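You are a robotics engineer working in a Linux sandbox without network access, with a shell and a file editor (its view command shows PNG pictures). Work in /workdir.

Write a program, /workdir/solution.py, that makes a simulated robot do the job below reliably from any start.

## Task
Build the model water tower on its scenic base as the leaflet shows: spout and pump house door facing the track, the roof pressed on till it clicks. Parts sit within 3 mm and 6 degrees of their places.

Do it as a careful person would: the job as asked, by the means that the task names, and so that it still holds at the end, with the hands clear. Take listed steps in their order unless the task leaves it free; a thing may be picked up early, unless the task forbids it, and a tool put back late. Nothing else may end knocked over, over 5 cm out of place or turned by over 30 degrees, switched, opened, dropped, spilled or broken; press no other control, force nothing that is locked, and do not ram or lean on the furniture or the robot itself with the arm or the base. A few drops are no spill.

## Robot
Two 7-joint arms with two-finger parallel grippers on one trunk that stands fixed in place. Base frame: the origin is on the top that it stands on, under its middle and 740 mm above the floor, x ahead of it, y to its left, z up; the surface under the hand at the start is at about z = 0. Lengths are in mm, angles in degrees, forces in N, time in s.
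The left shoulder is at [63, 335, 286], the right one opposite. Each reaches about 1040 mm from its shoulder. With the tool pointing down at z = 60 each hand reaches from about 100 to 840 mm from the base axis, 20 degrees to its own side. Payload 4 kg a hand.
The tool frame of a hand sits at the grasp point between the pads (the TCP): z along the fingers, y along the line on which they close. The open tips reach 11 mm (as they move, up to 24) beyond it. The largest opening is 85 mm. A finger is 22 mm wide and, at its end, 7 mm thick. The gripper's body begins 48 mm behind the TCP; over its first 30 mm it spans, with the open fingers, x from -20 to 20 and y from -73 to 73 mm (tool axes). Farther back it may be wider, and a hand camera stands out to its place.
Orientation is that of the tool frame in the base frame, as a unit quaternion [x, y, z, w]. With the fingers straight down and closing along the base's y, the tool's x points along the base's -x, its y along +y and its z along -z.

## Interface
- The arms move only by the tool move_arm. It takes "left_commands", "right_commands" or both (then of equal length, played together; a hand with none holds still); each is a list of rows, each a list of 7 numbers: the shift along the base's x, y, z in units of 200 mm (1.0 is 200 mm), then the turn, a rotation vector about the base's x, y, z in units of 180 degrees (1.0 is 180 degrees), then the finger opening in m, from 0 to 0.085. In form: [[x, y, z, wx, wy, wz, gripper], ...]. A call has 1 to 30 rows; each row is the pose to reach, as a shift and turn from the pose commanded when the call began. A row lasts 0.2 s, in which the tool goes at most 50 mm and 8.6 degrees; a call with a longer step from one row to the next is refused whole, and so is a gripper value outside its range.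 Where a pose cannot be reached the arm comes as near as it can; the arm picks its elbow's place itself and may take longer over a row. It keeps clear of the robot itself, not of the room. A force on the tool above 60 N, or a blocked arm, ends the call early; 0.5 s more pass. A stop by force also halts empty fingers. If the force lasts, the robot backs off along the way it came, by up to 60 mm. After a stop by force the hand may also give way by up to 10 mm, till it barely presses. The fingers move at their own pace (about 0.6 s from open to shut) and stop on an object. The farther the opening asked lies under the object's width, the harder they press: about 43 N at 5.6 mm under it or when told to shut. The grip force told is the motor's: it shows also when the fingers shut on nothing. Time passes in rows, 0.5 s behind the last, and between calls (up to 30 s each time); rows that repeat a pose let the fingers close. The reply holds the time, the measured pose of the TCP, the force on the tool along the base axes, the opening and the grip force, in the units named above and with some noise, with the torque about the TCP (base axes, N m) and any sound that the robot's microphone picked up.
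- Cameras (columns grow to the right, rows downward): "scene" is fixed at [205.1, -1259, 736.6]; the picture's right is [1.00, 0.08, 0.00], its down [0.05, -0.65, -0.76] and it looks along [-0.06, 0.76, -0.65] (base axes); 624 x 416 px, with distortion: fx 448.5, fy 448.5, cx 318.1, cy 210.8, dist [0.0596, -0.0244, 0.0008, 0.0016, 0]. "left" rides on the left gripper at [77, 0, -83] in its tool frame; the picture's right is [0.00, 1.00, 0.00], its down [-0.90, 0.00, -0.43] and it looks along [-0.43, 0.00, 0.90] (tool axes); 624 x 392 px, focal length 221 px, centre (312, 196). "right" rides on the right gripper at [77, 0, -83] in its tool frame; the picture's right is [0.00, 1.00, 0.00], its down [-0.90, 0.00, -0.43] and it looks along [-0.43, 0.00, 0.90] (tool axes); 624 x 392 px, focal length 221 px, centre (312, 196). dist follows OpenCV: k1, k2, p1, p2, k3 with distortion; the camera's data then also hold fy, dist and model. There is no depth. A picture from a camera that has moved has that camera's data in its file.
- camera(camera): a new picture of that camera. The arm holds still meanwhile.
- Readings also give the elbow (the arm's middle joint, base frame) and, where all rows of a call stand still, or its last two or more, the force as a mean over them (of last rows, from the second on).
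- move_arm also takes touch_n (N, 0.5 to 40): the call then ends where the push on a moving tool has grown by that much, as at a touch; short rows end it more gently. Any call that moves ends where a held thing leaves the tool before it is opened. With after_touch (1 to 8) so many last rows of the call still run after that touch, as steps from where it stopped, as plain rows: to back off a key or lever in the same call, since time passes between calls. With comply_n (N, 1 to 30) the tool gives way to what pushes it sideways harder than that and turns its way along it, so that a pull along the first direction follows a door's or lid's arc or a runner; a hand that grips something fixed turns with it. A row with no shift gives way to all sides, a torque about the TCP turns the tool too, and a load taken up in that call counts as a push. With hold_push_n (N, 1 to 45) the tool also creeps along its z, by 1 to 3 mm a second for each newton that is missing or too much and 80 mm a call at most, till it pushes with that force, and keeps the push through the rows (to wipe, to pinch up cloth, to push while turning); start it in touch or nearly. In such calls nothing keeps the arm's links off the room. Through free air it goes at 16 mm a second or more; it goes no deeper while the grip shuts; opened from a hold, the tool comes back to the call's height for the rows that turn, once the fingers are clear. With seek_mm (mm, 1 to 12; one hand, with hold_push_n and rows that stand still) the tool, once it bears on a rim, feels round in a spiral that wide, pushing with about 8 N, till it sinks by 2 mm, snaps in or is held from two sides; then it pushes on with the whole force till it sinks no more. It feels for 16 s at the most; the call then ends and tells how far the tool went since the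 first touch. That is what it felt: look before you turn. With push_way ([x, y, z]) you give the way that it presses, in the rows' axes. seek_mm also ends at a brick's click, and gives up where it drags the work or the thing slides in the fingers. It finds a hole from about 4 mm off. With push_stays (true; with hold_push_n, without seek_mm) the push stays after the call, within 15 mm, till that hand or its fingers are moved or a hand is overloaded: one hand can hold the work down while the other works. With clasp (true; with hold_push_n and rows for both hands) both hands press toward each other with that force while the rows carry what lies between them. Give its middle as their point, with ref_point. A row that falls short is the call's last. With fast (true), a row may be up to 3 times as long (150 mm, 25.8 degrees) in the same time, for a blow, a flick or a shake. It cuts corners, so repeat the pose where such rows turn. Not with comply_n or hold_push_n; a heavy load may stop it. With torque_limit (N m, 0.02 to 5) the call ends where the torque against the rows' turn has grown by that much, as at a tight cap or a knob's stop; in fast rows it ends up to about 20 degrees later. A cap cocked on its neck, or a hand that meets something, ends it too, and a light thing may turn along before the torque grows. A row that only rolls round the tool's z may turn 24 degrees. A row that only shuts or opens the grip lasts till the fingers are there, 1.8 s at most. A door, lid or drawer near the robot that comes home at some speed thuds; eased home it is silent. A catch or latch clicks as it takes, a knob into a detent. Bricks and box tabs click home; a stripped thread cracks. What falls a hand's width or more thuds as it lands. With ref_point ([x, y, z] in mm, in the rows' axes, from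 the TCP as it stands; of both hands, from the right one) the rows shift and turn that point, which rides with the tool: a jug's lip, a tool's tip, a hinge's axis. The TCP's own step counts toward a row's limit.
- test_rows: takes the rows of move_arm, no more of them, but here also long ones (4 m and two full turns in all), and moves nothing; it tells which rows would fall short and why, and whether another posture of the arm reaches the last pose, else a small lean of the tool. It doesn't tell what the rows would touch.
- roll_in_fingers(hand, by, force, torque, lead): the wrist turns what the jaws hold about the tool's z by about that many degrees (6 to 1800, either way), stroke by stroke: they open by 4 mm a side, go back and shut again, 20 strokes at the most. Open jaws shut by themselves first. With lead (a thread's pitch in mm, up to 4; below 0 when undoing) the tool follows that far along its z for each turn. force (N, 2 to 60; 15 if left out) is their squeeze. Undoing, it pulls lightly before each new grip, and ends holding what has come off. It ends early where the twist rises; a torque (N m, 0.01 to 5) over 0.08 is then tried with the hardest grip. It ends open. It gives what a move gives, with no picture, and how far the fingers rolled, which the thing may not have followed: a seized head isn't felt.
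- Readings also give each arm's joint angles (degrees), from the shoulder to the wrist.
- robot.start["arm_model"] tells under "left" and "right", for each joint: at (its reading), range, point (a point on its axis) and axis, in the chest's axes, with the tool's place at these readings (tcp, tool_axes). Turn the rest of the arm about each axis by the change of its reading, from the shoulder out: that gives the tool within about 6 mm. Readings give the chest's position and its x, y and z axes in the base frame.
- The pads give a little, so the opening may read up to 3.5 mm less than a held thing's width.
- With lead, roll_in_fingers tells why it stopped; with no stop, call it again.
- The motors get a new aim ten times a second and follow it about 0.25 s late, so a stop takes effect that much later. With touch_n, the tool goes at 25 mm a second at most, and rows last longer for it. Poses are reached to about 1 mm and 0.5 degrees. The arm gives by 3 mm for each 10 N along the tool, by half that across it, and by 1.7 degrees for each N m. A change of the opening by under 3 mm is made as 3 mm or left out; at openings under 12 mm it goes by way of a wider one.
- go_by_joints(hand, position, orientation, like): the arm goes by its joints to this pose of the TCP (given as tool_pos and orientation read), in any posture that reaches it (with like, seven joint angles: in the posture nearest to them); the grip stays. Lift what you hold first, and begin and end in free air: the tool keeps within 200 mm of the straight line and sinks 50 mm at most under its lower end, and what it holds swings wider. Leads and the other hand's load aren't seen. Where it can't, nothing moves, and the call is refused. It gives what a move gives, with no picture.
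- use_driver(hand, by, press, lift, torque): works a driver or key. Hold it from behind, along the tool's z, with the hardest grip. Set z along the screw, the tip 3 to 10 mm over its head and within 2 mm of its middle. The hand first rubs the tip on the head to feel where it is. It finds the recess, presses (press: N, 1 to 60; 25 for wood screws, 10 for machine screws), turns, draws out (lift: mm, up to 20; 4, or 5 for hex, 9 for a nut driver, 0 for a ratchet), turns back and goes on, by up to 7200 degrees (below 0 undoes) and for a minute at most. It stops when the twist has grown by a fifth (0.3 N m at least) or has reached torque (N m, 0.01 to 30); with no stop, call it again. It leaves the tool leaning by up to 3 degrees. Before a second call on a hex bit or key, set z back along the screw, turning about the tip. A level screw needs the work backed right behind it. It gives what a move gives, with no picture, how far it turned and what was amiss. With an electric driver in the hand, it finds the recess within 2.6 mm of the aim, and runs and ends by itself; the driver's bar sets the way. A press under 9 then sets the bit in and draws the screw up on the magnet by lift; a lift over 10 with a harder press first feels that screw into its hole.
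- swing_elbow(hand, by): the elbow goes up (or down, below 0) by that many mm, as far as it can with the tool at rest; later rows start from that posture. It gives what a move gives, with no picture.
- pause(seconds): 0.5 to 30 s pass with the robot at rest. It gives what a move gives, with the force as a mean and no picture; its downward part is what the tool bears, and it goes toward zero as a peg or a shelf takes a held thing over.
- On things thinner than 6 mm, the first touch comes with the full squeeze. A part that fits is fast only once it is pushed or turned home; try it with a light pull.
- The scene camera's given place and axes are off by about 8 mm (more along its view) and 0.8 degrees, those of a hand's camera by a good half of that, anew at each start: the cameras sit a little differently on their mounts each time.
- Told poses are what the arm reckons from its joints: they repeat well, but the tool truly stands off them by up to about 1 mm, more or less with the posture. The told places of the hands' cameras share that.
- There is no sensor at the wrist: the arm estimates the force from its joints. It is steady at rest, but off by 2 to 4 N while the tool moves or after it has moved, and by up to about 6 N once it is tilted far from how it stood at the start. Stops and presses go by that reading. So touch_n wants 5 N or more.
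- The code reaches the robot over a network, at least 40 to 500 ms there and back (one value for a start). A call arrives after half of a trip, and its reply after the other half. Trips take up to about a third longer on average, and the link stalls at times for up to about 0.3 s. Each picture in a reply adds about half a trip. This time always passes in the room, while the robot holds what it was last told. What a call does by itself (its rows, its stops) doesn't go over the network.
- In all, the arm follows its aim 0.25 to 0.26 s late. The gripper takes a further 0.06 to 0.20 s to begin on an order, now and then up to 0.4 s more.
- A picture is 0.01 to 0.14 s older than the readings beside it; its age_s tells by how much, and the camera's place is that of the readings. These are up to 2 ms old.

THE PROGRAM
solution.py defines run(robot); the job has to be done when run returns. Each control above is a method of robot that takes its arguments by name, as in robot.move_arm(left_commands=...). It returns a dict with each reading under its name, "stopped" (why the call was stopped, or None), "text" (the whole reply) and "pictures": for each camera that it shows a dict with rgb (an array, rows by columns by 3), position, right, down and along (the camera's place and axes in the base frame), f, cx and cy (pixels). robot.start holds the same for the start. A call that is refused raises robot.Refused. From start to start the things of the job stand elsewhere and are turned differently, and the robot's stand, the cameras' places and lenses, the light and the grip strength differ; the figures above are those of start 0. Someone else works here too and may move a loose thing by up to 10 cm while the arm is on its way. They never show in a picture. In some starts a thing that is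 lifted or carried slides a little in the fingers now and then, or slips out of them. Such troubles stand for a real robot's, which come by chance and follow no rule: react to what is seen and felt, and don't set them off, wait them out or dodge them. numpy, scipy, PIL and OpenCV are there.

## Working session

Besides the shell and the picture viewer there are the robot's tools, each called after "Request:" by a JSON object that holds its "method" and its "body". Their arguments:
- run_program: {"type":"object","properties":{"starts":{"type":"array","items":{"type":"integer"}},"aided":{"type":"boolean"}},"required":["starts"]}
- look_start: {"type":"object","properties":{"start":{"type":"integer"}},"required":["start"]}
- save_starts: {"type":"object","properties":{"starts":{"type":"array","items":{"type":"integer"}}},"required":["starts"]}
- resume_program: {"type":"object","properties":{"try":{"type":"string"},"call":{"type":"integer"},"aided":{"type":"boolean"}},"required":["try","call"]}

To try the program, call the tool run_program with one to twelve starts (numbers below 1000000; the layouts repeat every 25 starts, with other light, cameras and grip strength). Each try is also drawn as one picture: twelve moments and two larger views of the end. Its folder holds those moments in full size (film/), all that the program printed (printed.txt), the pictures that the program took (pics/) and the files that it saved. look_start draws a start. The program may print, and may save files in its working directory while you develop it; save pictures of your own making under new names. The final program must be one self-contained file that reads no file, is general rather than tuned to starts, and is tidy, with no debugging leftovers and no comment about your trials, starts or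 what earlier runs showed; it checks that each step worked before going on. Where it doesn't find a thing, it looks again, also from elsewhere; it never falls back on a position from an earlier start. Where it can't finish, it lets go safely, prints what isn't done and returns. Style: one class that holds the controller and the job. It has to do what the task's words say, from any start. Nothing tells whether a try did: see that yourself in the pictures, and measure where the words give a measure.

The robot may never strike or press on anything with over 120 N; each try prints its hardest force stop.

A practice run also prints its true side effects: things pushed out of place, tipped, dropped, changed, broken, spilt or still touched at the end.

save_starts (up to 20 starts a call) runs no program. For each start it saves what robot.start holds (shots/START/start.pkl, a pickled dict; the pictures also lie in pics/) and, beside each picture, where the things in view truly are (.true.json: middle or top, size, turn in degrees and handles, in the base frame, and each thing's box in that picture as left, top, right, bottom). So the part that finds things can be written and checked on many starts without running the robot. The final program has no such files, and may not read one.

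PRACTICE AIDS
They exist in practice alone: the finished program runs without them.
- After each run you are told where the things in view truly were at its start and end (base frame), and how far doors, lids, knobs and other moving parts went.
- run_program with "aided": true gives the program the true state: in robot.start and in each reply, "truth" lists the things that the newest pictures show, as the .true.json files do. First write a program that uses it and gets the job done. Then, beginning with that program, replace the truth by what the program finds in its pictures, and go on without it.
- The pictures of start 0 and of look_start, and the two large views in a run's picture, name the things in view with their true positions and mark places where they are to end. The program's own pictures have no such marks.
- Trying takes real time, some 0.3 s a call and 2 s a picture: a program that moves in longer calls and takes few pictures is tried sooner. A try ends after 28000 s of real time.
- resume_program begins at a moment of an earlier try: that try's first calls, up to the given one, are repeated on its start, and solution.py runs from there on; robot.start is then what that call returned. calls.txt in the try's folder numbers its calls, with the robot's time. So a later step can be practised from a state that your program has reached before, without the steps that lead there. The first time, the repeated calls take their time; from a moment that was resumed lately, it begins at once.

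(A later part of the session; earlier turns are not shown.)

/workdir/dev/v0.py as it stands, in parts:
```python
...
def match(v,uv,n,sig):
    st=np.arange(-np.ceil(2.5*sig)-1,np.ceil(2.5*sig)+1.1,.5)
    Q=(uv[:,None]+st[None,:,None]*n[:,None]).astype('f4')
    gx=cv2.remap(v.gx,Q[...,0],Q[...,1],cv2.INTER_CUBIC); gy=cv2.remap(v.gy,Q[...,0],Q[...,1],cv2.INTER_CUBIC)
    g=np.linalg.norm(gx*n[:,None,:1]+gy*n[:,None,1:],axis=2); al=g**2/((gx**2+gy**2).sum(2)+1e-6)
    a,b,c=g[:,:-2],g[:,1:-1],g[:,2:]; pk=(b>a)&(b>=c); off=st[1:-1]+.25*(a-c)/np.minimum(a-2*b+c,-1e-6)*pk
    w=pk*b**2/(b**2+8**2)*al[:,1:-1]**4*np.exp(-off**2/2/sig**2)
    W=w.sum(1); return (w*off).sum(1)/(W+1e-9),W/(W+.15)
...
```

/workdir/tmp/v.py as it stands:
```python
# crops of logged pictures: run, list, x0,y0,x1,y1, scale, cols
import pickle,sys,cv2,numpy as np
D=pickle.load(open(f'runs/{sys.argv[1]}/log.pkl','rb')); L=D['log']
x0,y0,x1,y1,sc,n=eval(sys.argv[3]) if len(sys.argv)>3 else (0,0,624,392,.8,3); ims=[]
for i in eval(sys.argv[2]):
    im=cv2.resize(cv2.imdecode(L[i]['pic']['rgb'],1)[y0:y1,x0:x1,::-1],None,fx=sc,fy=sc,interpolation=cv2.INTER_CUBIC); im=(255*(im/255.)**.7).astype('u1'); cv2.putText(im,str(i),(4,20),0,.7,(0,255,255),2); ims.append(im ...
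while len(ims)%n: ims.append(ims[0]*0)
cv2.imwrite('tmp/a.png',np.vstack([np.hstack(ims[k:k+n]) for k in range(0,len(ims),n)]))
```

```bash
cd /workdir && grep -e roof runs/030_start310/log.txt | head -4 | cut -c1-130; grep -e facing runs/030_start312/log.txt | tail -3; python3 tmp/v.py 030_start312 "[111,112,113,114]" "212,40,412,240,1.6,4"; cp tmp/a.png tmp/b.png; python3 tmp/v.py 030_start310 "[1,2,3,4,5,6]" "0,0,624,392,.68,3"
```

```text
78 p26 fit_upright roof 0.03 [178.5 76.7 16.] up [-0. -0. 1.] [121.5 -83.3 -0. -0. 0. -1.8]
183 p68 fit_lying roof 0.05 [424.5 482.2 43.] up [-0.9 0.3 -0.3] [382.2 325.9 48.1 -80.7 -91.3 -3.]
191 p72 fit_lying roof 0.1 [414.8 467.6 16.] up [0. -0. 1.] [357.8 307.6 0. 0. -0. -1.2]
199 p76 fit_lying roof 0.08 [418.5 470.3 23.9] up [0.1 0.4 0.9] [356.7 306.3 9.1 -8. 21.9 -4.8]
333 p105 facing pump house 0.78 2
335 p106 facing pump house 1.28 3
364 p114 facing pump house -1.37 4
```

View /workdir/tmp/b.png

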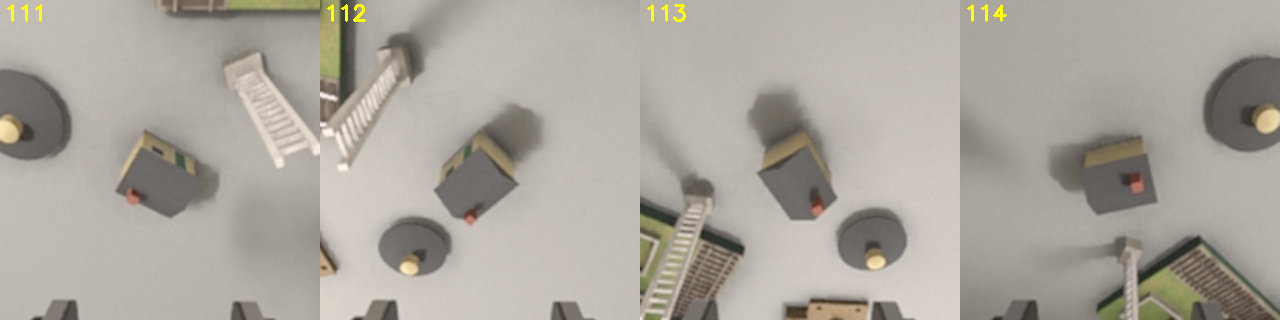

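View /workdir/tmp/a.png

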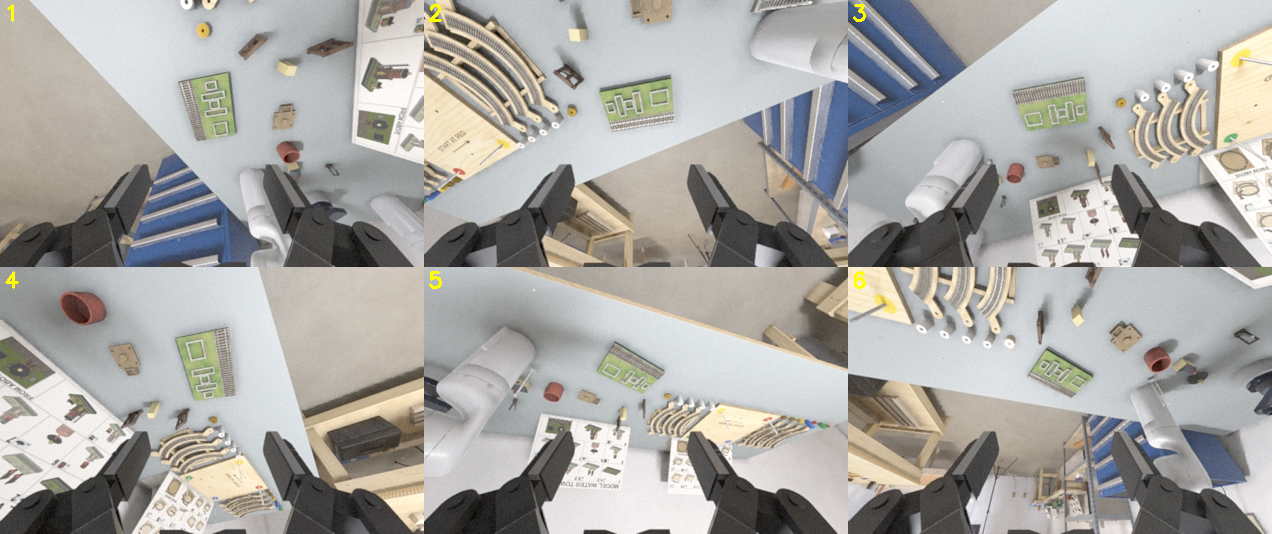

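```bash
cd /workdir && cat > tmp/m1.py <<'EOF'
import glob,re,numpy as np,collections
D=collections.defaultdict(list)
for f in glob.glob('runs/0[23]*_start*/log.txt'):
    if int(f[5:8])<23: continue
    for l in open(f):
        m=re.match(r'\d+ p\d+ (fit_\w+) ([a-z ]+) ([\d.]+) \[.*\] up \[.*?\] \[([-\d. e+]+)\]',l)
        if m:
            e=np.array(m[4].split(),float); D[m[1],m[2],bool(np.abs(e[:3]).max()<6)].append(float(m[3]))
for k in sorted(D): v=sorted(D[k]); print(k,len(v),v[:5] if k[2] else v[-5:])
EOF
python3 tmp/m1.py
```

```text
('fit_lying', 'bent', True) 2 [0.25, 0.27]
('fit_lying', 'ladder', True) 5 [0.36, 0.36, 0.38, 0.43, 0.43]
('fit_lying', 'pipe housing', False) 1 [0.03]
('fit_lying', 'pipe housing', True) 3 [0.31, 0.4, 0.44]
('fit_lying', 'platform', True) 13 [0.32, 0.37, 0.38, 0.39, 0.41]
('fit_lying', 'pump house', True) 22 [0.24, 0.24, 0.26, 0.26, 0.27]
('fit_lying', 'roof', False) 9 [0.08, 0.1, 0.1, 0.1, 0.13]
('fit_lying', 'roof', True) 7 [0.31, 0.32, 0.38, 0.38, 0.45]
('fit_lying', 'spout', False) 9 [0.03, 0.04, 0.04, 0.12, 0.12]
('fit_lying', 'tank', True) 21 [0.37, 0.45, 0.45, 0.46, 0.47]
('fit_upright', 'bent', True) 126 [0.22, 0.22, 0.22, 0.22, 0.22]
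('fit_upright', 'ladder', False) 13 [0.04, 0.04, 0.07, 0.08, 0.08]
('fit_upright', 'ladder', True) 61 [0.21, 0.26, 0.28, 0.29, 0.29]
('fit_upright', 'pipe housing', True) 59 [0.31, 0.33, 0.34, 0.34, 0.35]
('fit_upright', 'platform', True) 60 [0.35, 0.35, 0.37, 0.37, 0.38]
('fit_upright', 'pump house', True) 60 [0.27, 0.28, 0.29, 0.29, 0.3]
('fit_upright', 'roof', False) 1 [0.03]
('fit_upright', 'roof', True) 58 [0.32, 0.33, 0.33, 0.35, 0.36]
('fit_upright', 'spout', False) 6 [0.04, 0.04, 0.07, 0.08, 0.09]
('fit_upright', 'spout', True) 67 [0.15, 0.15, 0.19, 0.19, 0.2]
('fit_upright', 'tank', True) 59 [0.43, 0.45, 0.46, 0.47, 0.48]
```

```bash
cd /workdir && ls dev/src && wc -l dev/src/* && cat dev/build.sh && grep -n "def " dev/src/*.py | head -150
```

```text
01_geometry.py
02_kit.py
03_robot.py
04_vision.py
05_moving.py
06_looking.py
07_planning.py
08_handling.py
  180 dev/src/01_geometry.py
  168 dev/src/02_kit.py
  163 dev/src/03_robot.py
  490 dev/src/04_vision.py
  292 dev/src/05_moving.py
  238 dev/src/06_looking.py
  116 dev/src/07_planning.py
  208 dev/src/08_handling.py
 1855 total
#!/bin/sh
cd /workdir && cat dev/src/0*.py "$@" > solution.py && python3 -c "import ast;ast.parse(open('solution.py').read())"
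dev/src/01_geometry.py:25:def turn(axis, degrees):
dev/src/01_geometry.py:36:def frame(position=(0, 0, 0), rotation=np.eye(3)):
dev/src/01_geometry.py:43:def placed(pose, points):
dev/src/01_geometry.py:48:def raised(pose, height):
dev/src/01_geometry.py:52:def twisted(pose, twist):
dev/src/01_geometry.py:58:def twist_between(start, end):
dev/src/01_geometry.py:63:def unit(vectors):
dev/src/01_geometry.py:67:def best_of(trials):
dev/src/01_geometry.py:72:def grid(*ranges):
dev/src/01_geometry.py:80:def box(material, width, depth, bottom, top, x=0, y=0):
dev/src/01_geometry.py:85:def foot(material, width, depth, top):
dev/src/01_geometry.py:91:def lathe(material, profile, x=0, y=0, sides=24):
dev/src/01_geometry.py:97:def rod(material, start, end, width, thickness, sides=4):
dev/src/01_geometry.py:105:def socket(material, width, depth, bottom, top, x, y):
dev/src/01_geometry.py:114:def make_model(solids, step=2.0):
dev/src/01_geometry.py:140:    def outside(points):
dev/src/01_geometry.py:156:def clearance(points, body):
dev/src/01_geometry.py:162:def cast(model, eye, rays):
dev/src/02_kit.py:85:def hold(headings, width, height, reaches, play=0, handicap=0, shifts=(0,)):
dev/src/02_kit.py:123:def rests_of(kind):
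dev/src/02_kit.py:139:def leaning(kind, degrees):
dev/src/02_kit.py:145:def rightings_of(kind):
dev/src/02_kit.py:150:def grounded(model, pose):
dev/src/02_kit.py:159:def is_standing(pose):
dev/src/02_kit.py:164:def spins_of(kind):
dev/src/03_robot.py:27:def arm_frames(hand, joints):
dev/src/03_robot.py:38:def joints_for(hand, poses):
dev/src/03_robot.py:59:def waypoints(start, goal):
dev/src/03_robot.py:69:def fingertip(gap):
dev/src/03_robot.py:75:def hand_boxes(gap):
dev/src/03_robot.py:92:def finger_model(gap):
dev/src/03_robot.py:98:def pad_model(gap):
dev/src/03_robot.py:108:def pad_backing(gap):
dev/src/03_robot.py:116:def hand_distances(points, gap):
dev/src/03_robot.py:123:def hand_extents(poses, gap, direction):
dev/src/03_robot.py:132:def grasps_of(kind):
dev/src/03_robot.py:149:def reach_costs(hand, poses, widths, rise):
dev/src/04_vision.py:15:def within(spot, radius):
dev/src/04_vision.py:20:def lens_of(focal, centre):
dev/src/04_vision.py:24:def make_view(picture):
dev/src/04_vision.py:39:def project(view, points):
dev/src/04_vision.py:44:def hidden(eye, points, bodies):
dev/src/04_vision.py:53:def in_picture(view, pixels):
dev/src/04_vision.py:57:def shown_edges(body, view, others):
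dev/src/04_vision.py:75:def nearest_edges(view, pixels, normals, leeway):
dev/src/04_vision.py:94:def edge_equations(body, shown, view, leeway, pivot):
dev/src/04_vision.py:109:def fit(body, views, others, spread, pivot=None):
dev/src/04_vision.py:129:def share_found(body, view, others):
dev/src/04_vision.py:135:def facing(kind, pose, views, others):
dev/src/04_vision.py:146:def turned_by_foot(pose, views, others):
dev/src/04_vision.py:158:def turned_by_rungs(pose, view, others):
dev/src/04_vision.py:179:def tints(rgb):
dev/src/04_vision.py:184:def add_maps(view, table_tint):
dev/src/04_vision.py:206:def mask(view, blockers):
dev/src/04_vision.py:219:def look_up(view, points, layers):
dev/src/04_vision.py:225:def colour_layers(paint):
dev/src/04_vision.py:229:def thinned(numbers, count):
dev/src/04_vision.py:233:def likeness(model, pose, shifts, view):
dev/src/04_vision.py:253:def scores(model, poses, shifts, views):
dev/src/04_vision.py:267:def best_match(model, poses, shifts, views):
dev/src/04_vision.py:274:def match_near(kind, pose, views):
dev/src/04_vision.py:288:def on_table(view, picture, height):
dev/src/04_vision.py:296:def agreement(views, layers, heights):
dev/src/04_vision.py:309:def likely_spots(model, views, allowed, count):
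dev/src/04_vision.py:331:def sightings(kind, views, allowed, count):
dev/src/04_vision.py:338:def upright_spots(kind, views, allowed):
dev/src/04_vision.py:344:def coloured_spots(model, views, allowed, count):
dev/src/04_vision.py:357:def rockings(degrees, axes):
dev/src/04_vision.py:362:def lying_matches(kind, spot, views, others, axes):
dev/src/04_vision.py:378:def is_borne(body, others):
dev/src/04_vision.py:386:def fit_upright(kind, spot, views, others):
dev/src/04_vision.py:393:def fit_lying(kind, spot, views, others):
dev/src/04_vision.py:410:def landmarks(views):
dev/src/04_vision.py:430:def leaflets_in(views):
dev/src/04_vision.py:453:def mount_by_pads(picture, views):
dev/src/04_vision.py:469:def mount_by_base(mount, base, views, others, spread):
dev/src/05_moving.py:37:    def __init__(self, robot):
dev/src/05_moving.py:57:    def call(self, control, **arguments):
dev/src/05_moving.py:68:    def forget(self, body):
dev/src/05_moving.py:73:    def lose(self, body, reason):
dev/src/05_moving.py:77:    def reading(self, name):
dev/src/05_moving.py:80:    def is_gripping(self):
dev/src/05_moving.py:83:    def tool(self):
dev/src/05_moving.py:87:    def play(self, twists, **options):
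dev/src/05_moving.py:93:    def move(self, target, stride=25, **options):
dev/src/05_moving.py:99:    def advance(self, target):
dev/src/05_moving.py:104:    def settle(self, target, point):
dev/src/05_moving.py:110:    def set_opening(self, opening):
dev/src/05_moving.py:114:    def swing(self, joints, pose=None):
dev/src/05_moving.py:125:    def folded(self, elbow):
dev/src/05_moving.py:132:    def park(self):
dev/src/05_moving.py:137:    def use(self, hand):
dev/src/05_moving.py:147:    def bodies(self, without=None):
dev/src/05_moving.py:152:    def obstacles(self, spacing, without=None):
dev/src/05_moving.py:158:    def room(self, hand, joints, points, gap, pose=None):
dev/src/05_moving.py:176:    def load_room(self, pose, points):
dev/src/05_moving.py:184:    def lowest(self, pose, gap):
dev/src/05_moving.py:192:    def safe_height(self, position):
dev/src/05_moving.py:198:    def rise(self, pose):
dev/src/05_moving.py:202:    def withdraw(self):
dev/src/05_moving.py:208:    def route(self, goal):
dev/src/05_moving.py:213:        def freedom(joints):
dev/src/05_moving.py:220:        def is_free(joints):
dev/src/05_moving.py:229:        def is_open(a, b):
dev/src/05_moving.py:243:    def travel(self, pose):
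dev/src/05_moving.py:257:    def hover(self, pose):
dev/src/05_moving.py:261:    def lanes(self, goal):
dev/src/05_moving.py:276:    def carry(self, goal):
dev/src/06_looking.py:3:    def snap(self):
dev/src/06_looking.py:17:    def look_at(self, point, distance, slants, unlike):
dev/src/06_looking.py:40:    def look_round(self, point, distance, count, slants=(30, 15, 45), earlier=()):
dev/src/06_looking.py:47:    def explain(self, views, without=None):
dev/src/06_looking.py:53:    def overview(self, point):
dev/src/06_looking.py:67:    def calibrate(self, views, spread):
dev/src/06_looking.py:71:    def switch_to(self, hand):
dev/src/06_looking.py:82:    def base_spots(self):
dev/src/06_looking.py:90:    def find_base(self):
dev/src/06_looking.py:108:    def survey(self):
dev/src/06_looking.py:130:    def examine(self, body, spot, fitting):
dev/src/06_looking.py:148:    def recognise(self, body, spots, fitting):
dev/src/06_looking.py:158:    def find_upright(self, body, views, allowed):
dev/src/06_looking.py:163:    def find_fallen(self, part, views, allowed):
dev/src/06_looking.py:171:    def find(self, body):
dev/src/06_looking.py:182:    def find_lost(self):
dev/src/06_looking.py:194:    def follow_base(self):
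dev/src/06_looking.py:199:    def refit(self, body, views, spread):
dev/src/06_looking.py:210:    def refit_load(self, view):
dev/src/06_looking.py:228:    def measure_seat(self, seat, support, views):
dev/src/07_planning.py:3:    def crowding(self, hand, pose, gap, rise, points):
dev/src/07_planning.py:12:    def passes_by(self, part, pose, grasp, gap):
dev/src/07_planning.py:18:    def best_transfer(self, part, start, end):
dev/src/07_planning.py:51:    def stopovers(self, part, rest):
dev/src/07_planning.py:65:    def transfers(self, part, start, ends, enough):
dev/src/07_planning.py:70:    def detours(self, part, rests, ends):
dev/src/07_planning.py:79:    def ways(self, part, goal):
dev/src/07_planning.py:93:    def clearings(self, part):
dev/src/07_planning.py:95:        def distance(other):
dev/src/07_planning.py:107:    def plan(self, kind, goal):
dev/src/08_handling.py:3:    def grip(self, width, force):
dev/src/08_handling.py:12:    def pick(self, plan):
dev/src/08_handling.py:36:    def release(self, pose):
dev/src/08_handling.py:43:    def set_down(self, pose):
dev/src/08_handling.py:52:    def insert(self, seat, support):
dev/src/08_handling.py:77:    def press_roof(self):
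dev/src/08_handling.py:87:    def is_seated(self, part, views):
dev/src/08_handling.py:96:    def inspect(self, parts, views):
dev/src/08_handling.py:108:    def put(self, seat, support):
dev/src/08_handling.py:120:    def put_away(self):
dev/src/08_handling.py:125:        def is_reachable(pose):
dev/src/08_handling.py:135:    def steps_left(self):
```

```bash
cd /workdir && cat dev/src/01_geometry.py dev/src/02_kit.py dev/src/03_robot.py
```

```text
"""Builds the model water tower on its scenic base, in the order of the leaflet.

Lengths are in mm, angles in degrees, forces in N. A pose is a 4 x 4 matrix. A part's own frame
has its origin under the middle of its foot, z up, and -y toward the track once it is in place.
A twist is a shift and a rotation vector, six numbers.
"""
from collections import Counter
from contextlib import suppress
from functools import lru_cache
from itertools import combinations, combinations_with_replacement, islice, pairwise, product
from types import SimpleNamespace as Record

import cv2
import numpy as np
from numpy.linalg import inv, norm
from scipy.sparse.csgraph import dijkstra
from scipy.spatial import ConvexHull
from scipy.spatial.transform import Rotation

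UP = np.array([0.0, 0.0, 1.0])


# ---------------------------------------------------------------------------------- geometry

def turn(axis, degrees):
    """The rotation matrix about the axis 'x', 'y' or 'z'; one for each angle of an array."""
    angle = np.radians(degrees)
    i, j = {'x': (1, 2), 'y': (2, 0), 'z': (0, 1)}[axis]
    matrix = np.zeros(np.shape(angle) + (3, 3)) + np.eye(3)
    matrix[..., i, i] = matrix[..., j, j] = np.cos(angle)
    matrix[..., j, i] = np.sin(angle)
    matrix[..., i, j] = -np.sin(angle)
    return matrix


def frame(position=(0, 0, 0), rotation=np.eye(3)):
    """The pose with this position and rotation; one for each of several."""
    pose = np.zeros(np.broadcast_shapes(np.shape(position)[:-1], rotation.shape[:-2]) + (4, 4))
    pose[..., :3, :3], pose[..., :3, 3], pose[..., 3, 3] = rotation, position, 1
    return pose


def placed(pose, points):
    """Where points given in the pose's own frame lie in the frame that the pose is given in."""
    return points @ pose[:3, :3].T + pose[:3, 3]


def raised(pose, height):
    return frame(height * UP) @ pose


def twisted(pose, twist):
    """The pose shifted, and turned about its own origin, along the outer frame's axes."""
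    rotation = Rotation.from_rotvec(twist[3:], degrees=True).as_matrix()
    return frame(pose[:3, 3] + twist[:3], rotation @ pose[:3, :3])


def twist_between(start, end):
    rotation = Rotation.from_matrix(end[:3, :3] @ start[:3, :3].T)
    return np.r_[end[:3, 3] - start[:3, 3], rotation.as_rotvec(degrees=True)]


def unit(vectors):
    return vectors / np.maximum(norm(vectors, axis=-1, keepdims=True), 1e-9)


def best_of(trials):
    """Of several scores, each with a pose, the pair with the highest."""
    return max(trials, key=lambda trial: trial[0])


def grid(*ranges):
    """All combinations of the ranges' values, one in each row."""
    return np.stack(np.meshgrid(*ranges, indexing='ij'), -1).reshape(-1, len(ranges)).astype(float)


# ------------------------------------------------------------------------------------ shapes
# A solid is a material and the corners of a convex body. A model is made of several solids.

def box(material, width, depth, bottom, top, x=0, y=0):
    return material, grid((x - width / 2, x + width / 2), (y - depth / 2, y + depth / 2),
                          (bottom, top))


def foot(material, width, depth, top):
    """A box whose lower edges are chamfered."""
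    corners = [box(material, width, depth, 1.1, top), box(material, width - 2.2, depth - 2.2, 0, 0)]
    return material, np.vstack([points for _, points in corners])


def lathe(material, profile, x=0, y=0, sides=24):
    """A round solid, from the radii and heights of its outline."""
    spokes = turn('z', np.arange(sides) * 360 / sides)[:, :, 0] * (1 + (np.pi / sides) ** 2 / 3)
    return material, np.vstack([radius * spokes + (x, y, z) for radius, z in profile])


def rod(material, start, end, width, thickness, sides=4):
    """A bar between two points with the same x; its thickness lies along x."""
    across = np.cross(unit(np.subtract(end, start)), (1, 0, 0))
    ring = turn('z', (np.arange(sides) + 0.5) * 360 / sides)[:, :2, 0] / np.cos(np.pi / sides)
    ring = ring @ [(thickness / 2, 0, 0), across * width / 2]
    return material, np.vstack([ring + start, ring + end])


def socket(material, width, depth, bottom, top, x, y):
    """The four chamfered walls round a place of this width and depth."""
    outline = (0, bottom), (0, top - 0.9), (0.9, top), (3.2, top), (3.2, bottom)
    return [(material, np.array([(x + (i or end) * (width / 2 + out),
                                  y + (j or end) * (depth / 2 + out), z)
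                                 for end in (-1, 1) for out, z in outline]))
            for i, j in ((1, 0), (-1, 0), (0, 1), (0, -1))]


def make_model(solids, step=2.0):
    """Works out the solids' faces, and points that far apart on their edges and their skin."""
    model = Record(faces=[], materials=np.array([material for material, _ in solids] + ['']),
                   corners=np.vstack([points for _, points in solids]), balls=[])
    edges, skin = [], []
    for index, (_, points) in enumerate(solids):
        hull = ConvexHull(points)
        faces = hull.equations
        model.faces.append(faces[np.unique(faces.round(4), axis=0, return_index=True)[1]])
        model.balls.append((*points.mean(0), norm(points - points.mean(0), axis=1).max()))
        for (face, corner), other in np.ndenumerate(hull.neighbors):
            if other > face and faces[face, :3] @ faces[other, :3] < 0.9995:
                a, b = points[np.delete(hull.simplices[face], corner)]
                count = max(1, round(norm(b - a) / step))
                edges += [(a + (b - a) * (k + 0.5) / count, unit(b - a), faces[face, :3],
                           faces[other, :3]) for k in range(count)]
        triangles = points[hull.simplices]
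        areas = norm(np.cross(*(triangles[:, 1:] - triangles[:, :1]).swapaxes(0, 1)), axis=1) / 2
        count = int(areas.sum() / (1.5 * step) ** 2) + 1
        which = np.searchsorted(np.cumsum(areas), (np.arange(count) + 0.5) * areas.sum() / count)
        share = np.arange(count)[:, None] * (0.7548777, 0.5698403) % 1
        share[share.sum(1) > 1] = 1 - share[share.sum(1) > 1]
        spots = np.einsum('nk,nkj->nj', np.c_[share, 1 - share.sum(1)], triangles[which])
        skin.append(np.c_[spots, faces[which, :3], np.full(count, index)])
    model.balls = np.array(model.balls)

    def outside(points):
        return np.all([(points @ f[:, :3].T + f[:, 3]).max(1) > 0 for f in model.faces], axis=0)

    edges, skin = np.array(edges), np.vstack(skin)
    edges = edges[outside(edges[:, 0] + 0.2 * (edges[:, 2] + edges[:, 3]))]
    skin = skin[outside(skin[:, :3] + 0.2 * skin[:, 3:6])]
    model.edges, model.tangents, model.flanks = edges[:, 0], edges[:, 1], edges[:, 2:]
    model.sharp = (edges[:, 2] * edges[:, 3]).sum(1) < 0.8
    model.skin, model.normals = skin[:, :3], skin[:, 3:6]
    model.paint = model.materials[skin[:, 6].astype(int)]
    model.cloud = np.vstack([model.corners, model.edges[model.sharp], model.skin])
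    model.middle = (model.corners.min(0) + model.corners.max(0)) / 2
    model.radius = norm(model.corners - model.middle, axis=1).max()
    return model


def clearance(points, body):
    """About how far the nearest of the points is from a body; below 0 if it is inside."""
    local = placed(inv(body.pose), points)
    return min((local @ faces[:, :3].T + faces[:, 3]).max(1).min() for faces in body.model.faces)


def cast(model, eye, rays):
    """For each ray: at which multiple of its length it meets the model, which solid, and the
    normal there."""
    first, solid, normal = np.full(len(rays), np.inf), np.full(len(rays), -1), np.zeros_like(rays)
    towards = model.balls[:, :3] - eye
    misses = (towards ** 2).sum(1)[:, None] - (towards @ unit(rays).T) ** 2
    close = misses < model.balls[:, 3:] ** 2
    for index in np.flatnonzero(close.any(1)):
        faces, some = model.faces[index], np.flatnonzero(close[index])
        slope = rays[some] @ faces[:, :3].T + 1e-12
        crossing = -(faces[:, :3] @ eye + faces[:, 3]) / slope
        entering = np.where(slope < 0, crossing, -np.inf)
        entry, leave = entering.max(1), np.where(slope > 0, crossing, np.inf).min(1)
        hit = (0 < entry) & (entry < np.minimum(leave, first[some]))
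        first[some[hit]], solid[some[hit]] = entry[hit], index
        normal[some[hit]] = faces[entering[hit].argmax(1), :3]
    return first, solid, normal


# ----------------------------------------------------------------------------------- the kit

SIDES = (-1, 1)

SOLIDS = {
    'base': [box('moss', 184, 124, 0, 13.5), box('grass', 184, 124, 13.5, 14),
             box('track', 184, 36, 14, 15, 0, -43.3),
             *(box('track', 184, 1.2, 15, 19, 0, -43.3 + 8.8 * side) for side in SIDES),
             *socket('stone', 12.5, 52.5, 14, 21, -45, 18),
             *socket('stone', 12.5, 52.5, 14, 21, 1, 18),
             *socket('stone', 18.5, 18.5, 14, 21, -22, 18),
             *socket('stone', 14.5, 20.5, 14, 21, -72, 18),
             *socket('stone', 38.5, 32.5, 14, 21, 58, 22)],
    'bent': [foot('timber', 12, 52, 9), box('timber', 8, 52, 56, 62),
             *(box('timber', 7, 7, 9, 56, 0, y) for y in (-21, 0, 21)),
             *(lathe('timber', [(2.4, 62), (2.4, 66.5), (1.2, 68)], 0, 19 * side, 12)
               for side in SIDES),
             *(rod('timber', (4 * side, -22 * side, 12), (4 * side, 22 * side, 53), 3, 1)
               for side in SIDES)],
    'pipe housing': [foot('stone', 18, 18, 8), box('yellow', 18, 18, 8, 62)],
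    'platform': [box('plank', 58, 58, 0, 8), box('plank', 32, 22, 0, 8, 0, -40),
                 lathe('plank', [(10, 8), (10, 13.5), (8.5, 15)]),
                 *socket('plank', 20.5, 14.5, 8, 15, 0, -40),
                 *(lathe('hole', [(2.9, -0.03), (2.9, 8.03)], 23 * i, 19 * j, 12)
                   for i, j in product(SIDES, SIDES))],
    'tank': [lathe('red', [(27.3, 0), (27.3, 50)], sides=36),
             lathe('inside', [(24, 49), (24, 50.03)], sides=36),
             lathe('hole', [(10.4, -0.03), (10.4, 1)])],
    'roof': [lathe('slate', [(23.5, 0), (23.5, 6)], sides=36),
             lathe('slate', [(28.6, 6), (28.6, 7.5), (0, 20)], sides=36),
             lathe('yellow', [(6.6, 12), (6.6, 27.5), (0, 32)], sides=18)],
    'spout': [foot('timber', 20, 14, 10), box('timber', 20, 4, 46, 50),
              *(box('timber', 4, 4, 10, 46, 8 * side) for side in SIDES),
              rod('steel', (0, -1, 9.7), (0, -18.5, 48.6), 5.8, 5.8, 12)],
    'ladder': [foot('ivory', 14, 20, 13),
               *(box('ivory', 3.6, 2.4, 13, 118, 0, 6.35 * side) for side in SIDES),
               *(box('ivory', 1.6, 10.3, z, z + 1.6) for z in np.arange(111.3, 55, -7.04))],
    'pump house': [foot('stone', 38, 32, 8), box('yellow', 38, 32, 8, 34),
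                   ('slate', np.vstack([grid((-21, 21), (-18, 18), [34]),
                                        grid((-21, 21), [0], [46])])),
                   box('red', 6, 6, 35, 52, 12, 7), box('door', 9.6, 0.6, 9, 31, -9, -16),
                   box('glass', 9, 0.6, 19, 28, 8, -16)],
}
MODELS = {kind: make_model(solids) for kind, solids in SOLIDS.items()}

# The solids that tell the front of a part from its back, and the rest of that part.
TELLTALES = {kind: (make_model(SOLIDS[kind][count:], 1), make_model(SOLIDS[kind][:count]))
             for kind, count in (('spout', 4), ('pump house', 3))}
HALF_TURN = frame(rotation=turn('z', 180))
LADDER_FOOT = make_model(SOLIDS['ladder'][:1], 1)

# How the materials look beside the table: the logarithms of red over green, of blue over green
# and of green, and how much each varies. A shadow takes up to so much off the last.
SHADOW = 0.6
COLOURS = {
    'table': ((0.01, -0.015, 0.1), (0.035, 0.045, 0.35)),
    'grass': ((-0.11, -0.53, -0.3), (0.08, 0.13, 0.4)),
    'track': ((0.1, -0.1, -0.65), (0.05, 0.05, 0.5)),
    'timber': ((0.22, -0.17, -1.25), (0.07, 0.07, 0.45)),
    'plank': ((0.19, -0.25, -0.55), (0.045, 0.07, 0.45)),
    'yellow': ((0.125, -0.34, -0.2), (0.04, 0.07, 0.4)),
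    'red': ((0.62, -0.13, -1.4), (0.16, 0.1, 0.7)),
    'slate': ((0, 0.02, -0.85), (0.03, 0.03, 0.27)),
    'ivory': ((0.04, -0.03, 0), (0.025, 0.03, 0.35)),
}

# The leaflet's steps: the part, its place on the base, and what bears it there.
STEPS = [('bent', (-45, 18, 14), 'base'), ('bent', (1, 18, 14), 'base'),
         ('pipe housing', (-22, 18, 14), 'base'), ('platform', (-22, 18, 76), 'bent'),
         ('tank', (-22, 18, 84), 'platform'), ('roof', (-22, 18, 128), 'tank'),
         ('spout', (-22, -22, 84), 'platform'), ('ladder', (-72, 18, 14), 'base'),
         ('pump house', (58, 22, 14), 'base')]

# The height of the rims and pegs that a part has to pass on the last of its way.
RIM = 7

# The parts that are easiest to tell come first, so that they are not taken for others.
SEARCH_ORDER = ['tank', 'pipe housing', 'pump house', 'platform', 'roof', 'bent', 'spout', 'ladder']

# In how many turns about its upright a part looks and fits the same.
SYMMETRY = {'base': 1, 'bent': 2, 'pipe housing': 4, 'platform': 1, 'tank': 24, 'roof': 24,
            'spout': 1, 'ladder': 2, 'pump house': 1}


def hold(headings, width, height, reaches, play=0, handicap=0, shifts=(0,)):
    """A spot where the pads may bear, with the hand at these headings and the part this wide.

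    The spot is at a height, and shifted along the pads. The fingertips reach so far past it, best
    first, and the pads may lie aside of it by the play.
    """
    return Record(headings=headings, width=width, spots=grid(shifts, [0], [height]),
                  reaches=reaches, play=play, handicap=handicap)


# The holds with high handicaps are for parts that have fallen.
HOLDS = {
    'bent': [hold([0], 52, 59, (12, 6), 6), hold([90], 8, 59, (12, 8), 12, 4),
             hold([0], 49, 32, (5,), 0, 12), hold([0], 52, 6, (5,), 0, 14, (-2, 2))],
    'pipe housing': [hold([0], 18, 52, (10,), 6), hold([0], 18, 57, (8, 5), 6, 1),
                     hold([0], 18, 32, (7,), 0, 12), hold([0], 18, 12, (7,), 0, 14)],
    'platform': [hold([90, 270], 58, 5, (3.5, 1.5, -0.3, -2)),
                 hold(range(0, 360, 45), 20, 12, (3.2,), 0, 35)],
    'tank': [hold([0], 54.6, 36, (14, 7)), hold([0], 54.6, 16, (12, 7), 0, 12)],
    'roof': [hold([0], 13.2, 23, (5, 3, 1.5), 6), hold([0], 57.2, 6.7, (12, 7), 0, 30)],
    'spout': [hold([90, 270], 20, 42, (12, 7), 6), hold([90, 270], 20, 25, (7,), 0, 12),
              hold([90, 270], 20, 6, (5,), 0, 12, (-3, 3)),
              hold([0, 180], 14, 7, (5,), 0, 12, (-6, 6)),
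              hold([0, 180], 4, 46, (), 0, 12, (-8.5, 8.5))],
    'ladder': [hold([0], 15.1, 106, (14, 7), 6), hold([90], 3.6, 106, (14, 7), 0, 3),
               hold([0], 15.1, 50, (5,), 0, 14), hold([0], 20, 8, (5,), 0, 12, (-2, 2)),
               hold([90], 14, 8, (5,), 0, 12, (-4, 4))],
    'pump house': [hold([90, 270], 42, 37, (10, 6), 6), hold([0, 180], 36, 34, (10, 6), 12, 4),
                   hold([0, 180], 32, 14, (7,), 0, 14), hold([90, 270], 38, 14, (7,), 0, 14)],
}

# A leaflet leans back from the line that it stands on, and faces its own -y.
LEAFLET_LEAN = 27
LEAFLET = make_model([('paper', grid((-210, 210), (0, 3), (0, 297)) @ turn('x', -LEAFLET_LEAN).T),
                      box('paper', 420, 193, 0, 3, 0, 96.5)], step=8)


@lru_cache(maxsize=None)
def rests_of(kind):
    """The poses in which a part can rest on the table, the most upright first."""
    model, rests = MODELS[kind], {}
    corners = model.corners - model.skin.mean(0)
    rocking = turn('z', np.arange(0, 360, 30)) @ turn('x', 3) @ -UP
    for normal in ConvexHull(corners).equations[:, :3]:
        rotation = Rotation.align_vectors([-UP], [normal])[0].as_matrix()
        turned = corners @ rotation.T
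        if (turned @ rocking.T).max(0).min() > -turned[:, 2].min():
            heading = (np.degrees(np.arctan2(normal[1], normal[0])) + 10) % (360 / SYMMETRY[kind])
            name = round(normal[2], 1), heading // 20 * (abs(normal[2]) < 0.99)
            spot = rotation @ (0, 0, model.middle[2])
            rests[name] = frame((*-spot[:2], -(model.corners @ rotation[2]).min()), rotation)
    return [rests[name] for name in sorted(rests)]


def leaning(kind, degrees):
    """The pose of a part that touches the table, tipped by that much."""
    rotation = turn('x', degrees)
    return frame(-(MODELS[kind].corners @ rotation[2]).min() * UP, rotation)


def rightings_of(kind):
    """The poses in which a part may be let go so that it ends upright; the roof drops flat."""
    return [leaning(kind, degrees) for degrees in ((0, 55) if kind == 'roof' else (0,))]


def grounded(model, pose):
    """The pose set upright if it nearly is, and on the table if it nearly is."""
    if pose[2, 2] > 0.997:
        righting = Rotation.align_vectors([UP], [pose[:3, 2]])[0].as_rotvec(degrees=True)
        pose = twisted(pose @ frame(model.middle), np.r_[0, 0, 0, righting]) @ frame(-model.middle)
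    lowest = placed(pose, model.corners)[:, 2].min()
    return raised(pose, -lowest) if lowest < 3 else pose


def is_standing(pose):
    """Tells whether a part at this pose stands upright on the table."""
    return pose[2, 2] > 0.999 and pose[2, 3] < 3


def spins_of(kind):
    """The turns about its upright that leave a part as it was."""
    return frame(rotation=turn('z', np.arange(0, 360, 360 / SYMMETRY[kind])))


# --------------------------------------------------------------------------------- the robot

HANDS = ('left', 'right')
SHOULDERS = {'left': np.array([60, 330, 285.8]), 'right': np.array([60, -330, 285.8])}
UPPER_ARM, FOREARM, WRIST = 420.8, 314.4, 309.5
JOINT_LOW = np.array([-170, -40, -170, 8, -170, -112, -166])
JOINT_HIGH = np.array([170, 100, 170, 144, 170, 112, 166])
JOINT_EFFORT = np.array([1, 1, 1, 0.7, 0.3, 0.5, 0.25])
POINTING_DOWN = np.diag([-1.0, 1, -1])
CAMERA_MOUNT = frame((77, 0, -83), turn('y', -25.487) @ turn('z', 90))
WIDEST = 85

# The room that each of the hand's boxes needs from the part that it grasps and over the table, and
# the height at which it also clears whatever else may lie about.
PART_ROOM = np.array([0.3, 2, 4] * 2 + [4] * 6)
TABLE_ROOM = np.array([0.2, 2, 5] * 2 + [9] * 6)
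CLUTTER_ROOM = np.array([0, 0, 20] * 2 + [42] * 6)

# The robot's own fixed parts: the two pedestals, and the mast between them.
STAND = Record(pose=np.eye(4), model=make_model(
    [*(lathe('robot', [(50, 0), (50, 340)], *SHOULDERS[hand][:2], 12) for hand in HANDS),
     lathe('robot', [(46, 0), (46, 85)], sides=12), box('robot', 182, 58, 85, 110, -11),
     ('robot', np.vstack([box('', 30, 30, 95, 95, -10)[1], box('', 30, 30, 800, 800, -180)[1]]))],
    step=8))


def arm_frames(hand, joints):
    """The places of the elbow and the wrist, and the tool's pose, at these joint angles."""
    sign = 1 if hand == 'left' else -1
    upper = turn('z', -sign * joints[0]) @ turn('y', joints[1])
    lower = upper @ turn('z', sign * joints[2]) @ turn('y', joints[3])
    tool = lower @ turn('z', sign * joints[4]) @ turn('y', joints[5])
    elbow = SHOULDERS[hand] + UPPER_ARM * upper[:, 2]
    wrist = elbow + FOREARM * lower[:, 2]
    return elbow, wrist, frame(wrist + WRIST * tool[:, 2], tool @ turn('z', sign * joints[6] + 180))


def joints_for(hand, poses):
    """The joint angles, elbow up, for tool poses; not a number where one is out of reach."""
    sign = 1 if hand == 'left' else -1
    x, y, z = np.moveaxis(poses[..., :3, 3] - WRIST * poses[..., :3, 2] - SHOULDERS[hand], -1, 0)
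    cosine = (x * x + y * y + z * z - UPPER_ARM ** 2 - FOREARM ** 2) / (2 * UPPER_ARM * FOREARM)
    elbow = np.arccos(np.clip(cosine, -1, 1))
    lean = (np.arctan2(np.hypot(x, y), z)
            - np.arctan2(FOREARM * np.sin(elbow), UPPER_ARM + FOREARM * np.cos(elbow)))
    swing = np.arctan2(y, x)
    forearm = turn('z', np.degrees(swing)) @ turn('y', np.degrees(lean + elbow))
    rest = forearm.swapaxes(-1, -2) @ poses[..., :3, :3] @ turn('z', 180)
    way = np.where(rest[..., 0, 2] < -0.6 * np.abs(rest[..., 1, 2]), -1, 1)
    roll = np.arctan2(way * rest[..., 1, 2], way * rest[..., 0, 2])
    bend = way * np.arccos(np.clip(rest[..., 2, 2], -1, 1))
    spin = np.arctan2(way * rest[..., 2, 1], -way * rest[..., 2, 0])
    joints = np.degrees(np.stack([-sign * swing, lean, 0 * lean, elbow, sign * roll, bend,
                                  sign * spin], -1))
    inside = ((joints > JOINT_LOW) & (joints < JOINT_HIGH)).all(-1)
    return np.where(inside[..., None], joints, np.nan)


def waypoints(start, goal):
    """Two postures, and others to pass between them: with one joint moved, or the arm drawn in."""
    sidesteps = 25 * np.eye(7)[[0, 1, 3, 5]]
    aside = [end + side * step for end in (start, goal) for step in sidesteps for side in SIDES]
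    inward = [joints + share * (np.array([joints[0], 0, 0, 70, 0, 108, joints[6]]) - joints)
              for joints in (start, (start + goal) / 2, goal)
              for share in (0.15, 0.3, 0.5, 0.75, 1)]
    return np.array([start, goal, *np.clip(aside + inward, JOINT_LOW + 2, JOINT_HIGH - 2)])


def fingertip(gap):
    """How far the fingertips reach beyond the tool's point at this opening."""
    return np.sqrt(57.15 ** 2 - (gap / 2 - 4.9) ** 2) - 32.04


@lru_cache(maxsize=None)
def hand_boxes(gap):
    """The hand and wrist as boxes with rounded edges: middles, half sizes and edge radii."""
    tip, inner, wide = fingertip(gap), gap / 2, 63 + 0.13 * gap
    finger = [(-11, inner, tip - 37.5, 11, inner + 7.5, tip, 0),
              (-11, inner + 7, tip - 37.5, 11, inner + 14, tip - 5, 1),
              (-19, inner + 1, tip - 58, 19, inner + 33, tip - 36, 3)]
    body = [(-20, -wide, -97, 20, wide, min(tip - 56, -48), 3),
            (30, -18, -122, 99, 18, -80, 2), (-56, -18, -122, -30, 18, -80, 2),
            (-45, -45, -360, 45, 45, -97, 38), (-38, -38, -130, 38, 38, -90, 12),
            (35, -46, -172, 82, 46, -133, 8)]
    finger = np.array(finger)
    boxes = np.vstack([finger, finger * (1, -1, 1, 1, -1, 1, 1), body])
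    return ((boxes[:, :3] + boxes[:, 3:6]) / 2,
            np.abs(boxes[:, :3] - boxes[:, 3:6]) / 2 - boxes[:, 6:], boxes[:, 6])


@lru_cache(maxsize=None)
def finger_model(gap):
    """The fingers' outline, as what they hide from the hand's camera."""
    return make_model([('robot', middle + (half + radius) * grid(SIDES, SIDES, SIDES))
                       for middle, half, radius in list(zip(*hand_boxes(gap)))[:7]], step=50)


def pad_model(gap):
    """The pads in detail: a plate and a layer of rubber each, with rounded tips."""
    arc = turn('y', [0, 30, 60, 90])[:, ::2, 2] * 5 + (6, fingertip(gap) - 5)
    outline = [*arc, (11, fingertip(gap) - 37.3)]
    return make_model([(material, np.array([(i * x, j * (gap / 2 + y), z)
                                            for x, z in outline for i in SIDES for y in layer]))
                       for material, layer in (('rubber', (0.2, 1.5)), ('plate', (1.5, 6.8)))
                       for j in SIDES], step=1.5)


def pad_backing(gap):
    """The parts of the fingers that hide some edges of the pads."""
    tip = fingertip(gap)
    return make_model([solid for side in SIDES for solid in (
        box('robot', 14, 12, tip - 40, tip - 4, 0, side * (gap / 2 + 7.5)),
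        box('robot', 38, 30, tip - 70, tip - 43, 0, side * (gap / 2 + 19)))], step=50)


def hand_distances(points, gap):
    """How far the nearest of the points, given in the tool's frame, is from each of its boxes."""
    middles, halves, radii = hand_boxes(gap)
    beyond = np.maximum(np.abs(points[:, None] - middles) - halves, 0)
    return np.sqrt(np.einsum('nbk,nbk->nb', beyond, beyond).min(0, initial=1e6)) - radii


def hand_extents(poses, gap, direction):
    """How far each of the hand's boxes reaches along a direction, at each of the tool poses."""
    middles, halves, radii = hand_boxes(gap)
    along = direction @ poses[..., :3, :3]
    return ((poses[..., :3, 3] @ direction)[..., None] + along @ middles.T
            + np.abs(along) @ halves.T + radii)


@lru_cache(maxsize=None)
def grasps_of(kind):
    """The ways to hold a part: the tool's poses in the part's frame, the widths, the costs."""
    cloud, grasps = MODELS[kind].cloud[::3], []
    for way in HOLDS[kind]:
        touches = [(reach, aside, rank + abs(aside) / 6) for rank, reach in enumerate(way.reaches)
                   for aside in range(-way.play, way.play + 1, 6)]
        touches += [(reach, (11 - reach) * side, 10 - reach) for reach in (2, 4) for side in SIDES]
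        for heading, spot, tilt, (reach, aside, cost) in product(way.headings, way.spots,
                                                                 range(-180, 180, 10), touches):
            pose = (frame(rotation=turn('z', heading))
                    @ frame(spot, turn('y', tilt) @ POINTING_DOWN)
                    @ frame((-aside, 0, reach - fingertip(way.width))))
            if (hand_distances(placed(inv(pose), cloud), way.width + 2) > PART_ROOM).all():
                grasps.append((pose, way.width, way.handicap + cost))
    return [np.array(column) for column in zip(*grasps)]


def reach_costs(hand, poses, widths, rise):
    """How awkward it is to come straight down to each of the tool poses; infinite if impossible."""
    joints = np.array([joints_for(hand, raised(poses, share * rise)) for share in (0, 0.5, 1)])
    margins = np.minimum(joints - JOINT_LOW, JOINT_HIGH - joints).min((0, -1))
    straight = np.abs(joints[..., 5]).min(0)
    slant = np.degrees(np.arccos(np.clip(-poses[..., 2, 2], -1, 1)))
    costs = (slant / 15) ** 1.5 + np.maximum(0, 6 - margins) / 3 + np.maximum(0, 25 - straight) / 3
    for width in np.unique(widths):
        heights = -hand_extents(poses[widths == width], width, -UP)
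        low = np.maximum(CLUTTER_ROOM - heights, 0).max(-1)
        costs[widths == width] += np.where((heights > TABLE_ROOM).all(-1), 3 * np.sqrt(low), np.inf)
    smooth = np.abs(joints[2] - joints[0]).max(-1) < 45
    return np.where(smooth & ~np.isnan(costs), costs, np.inf)
```

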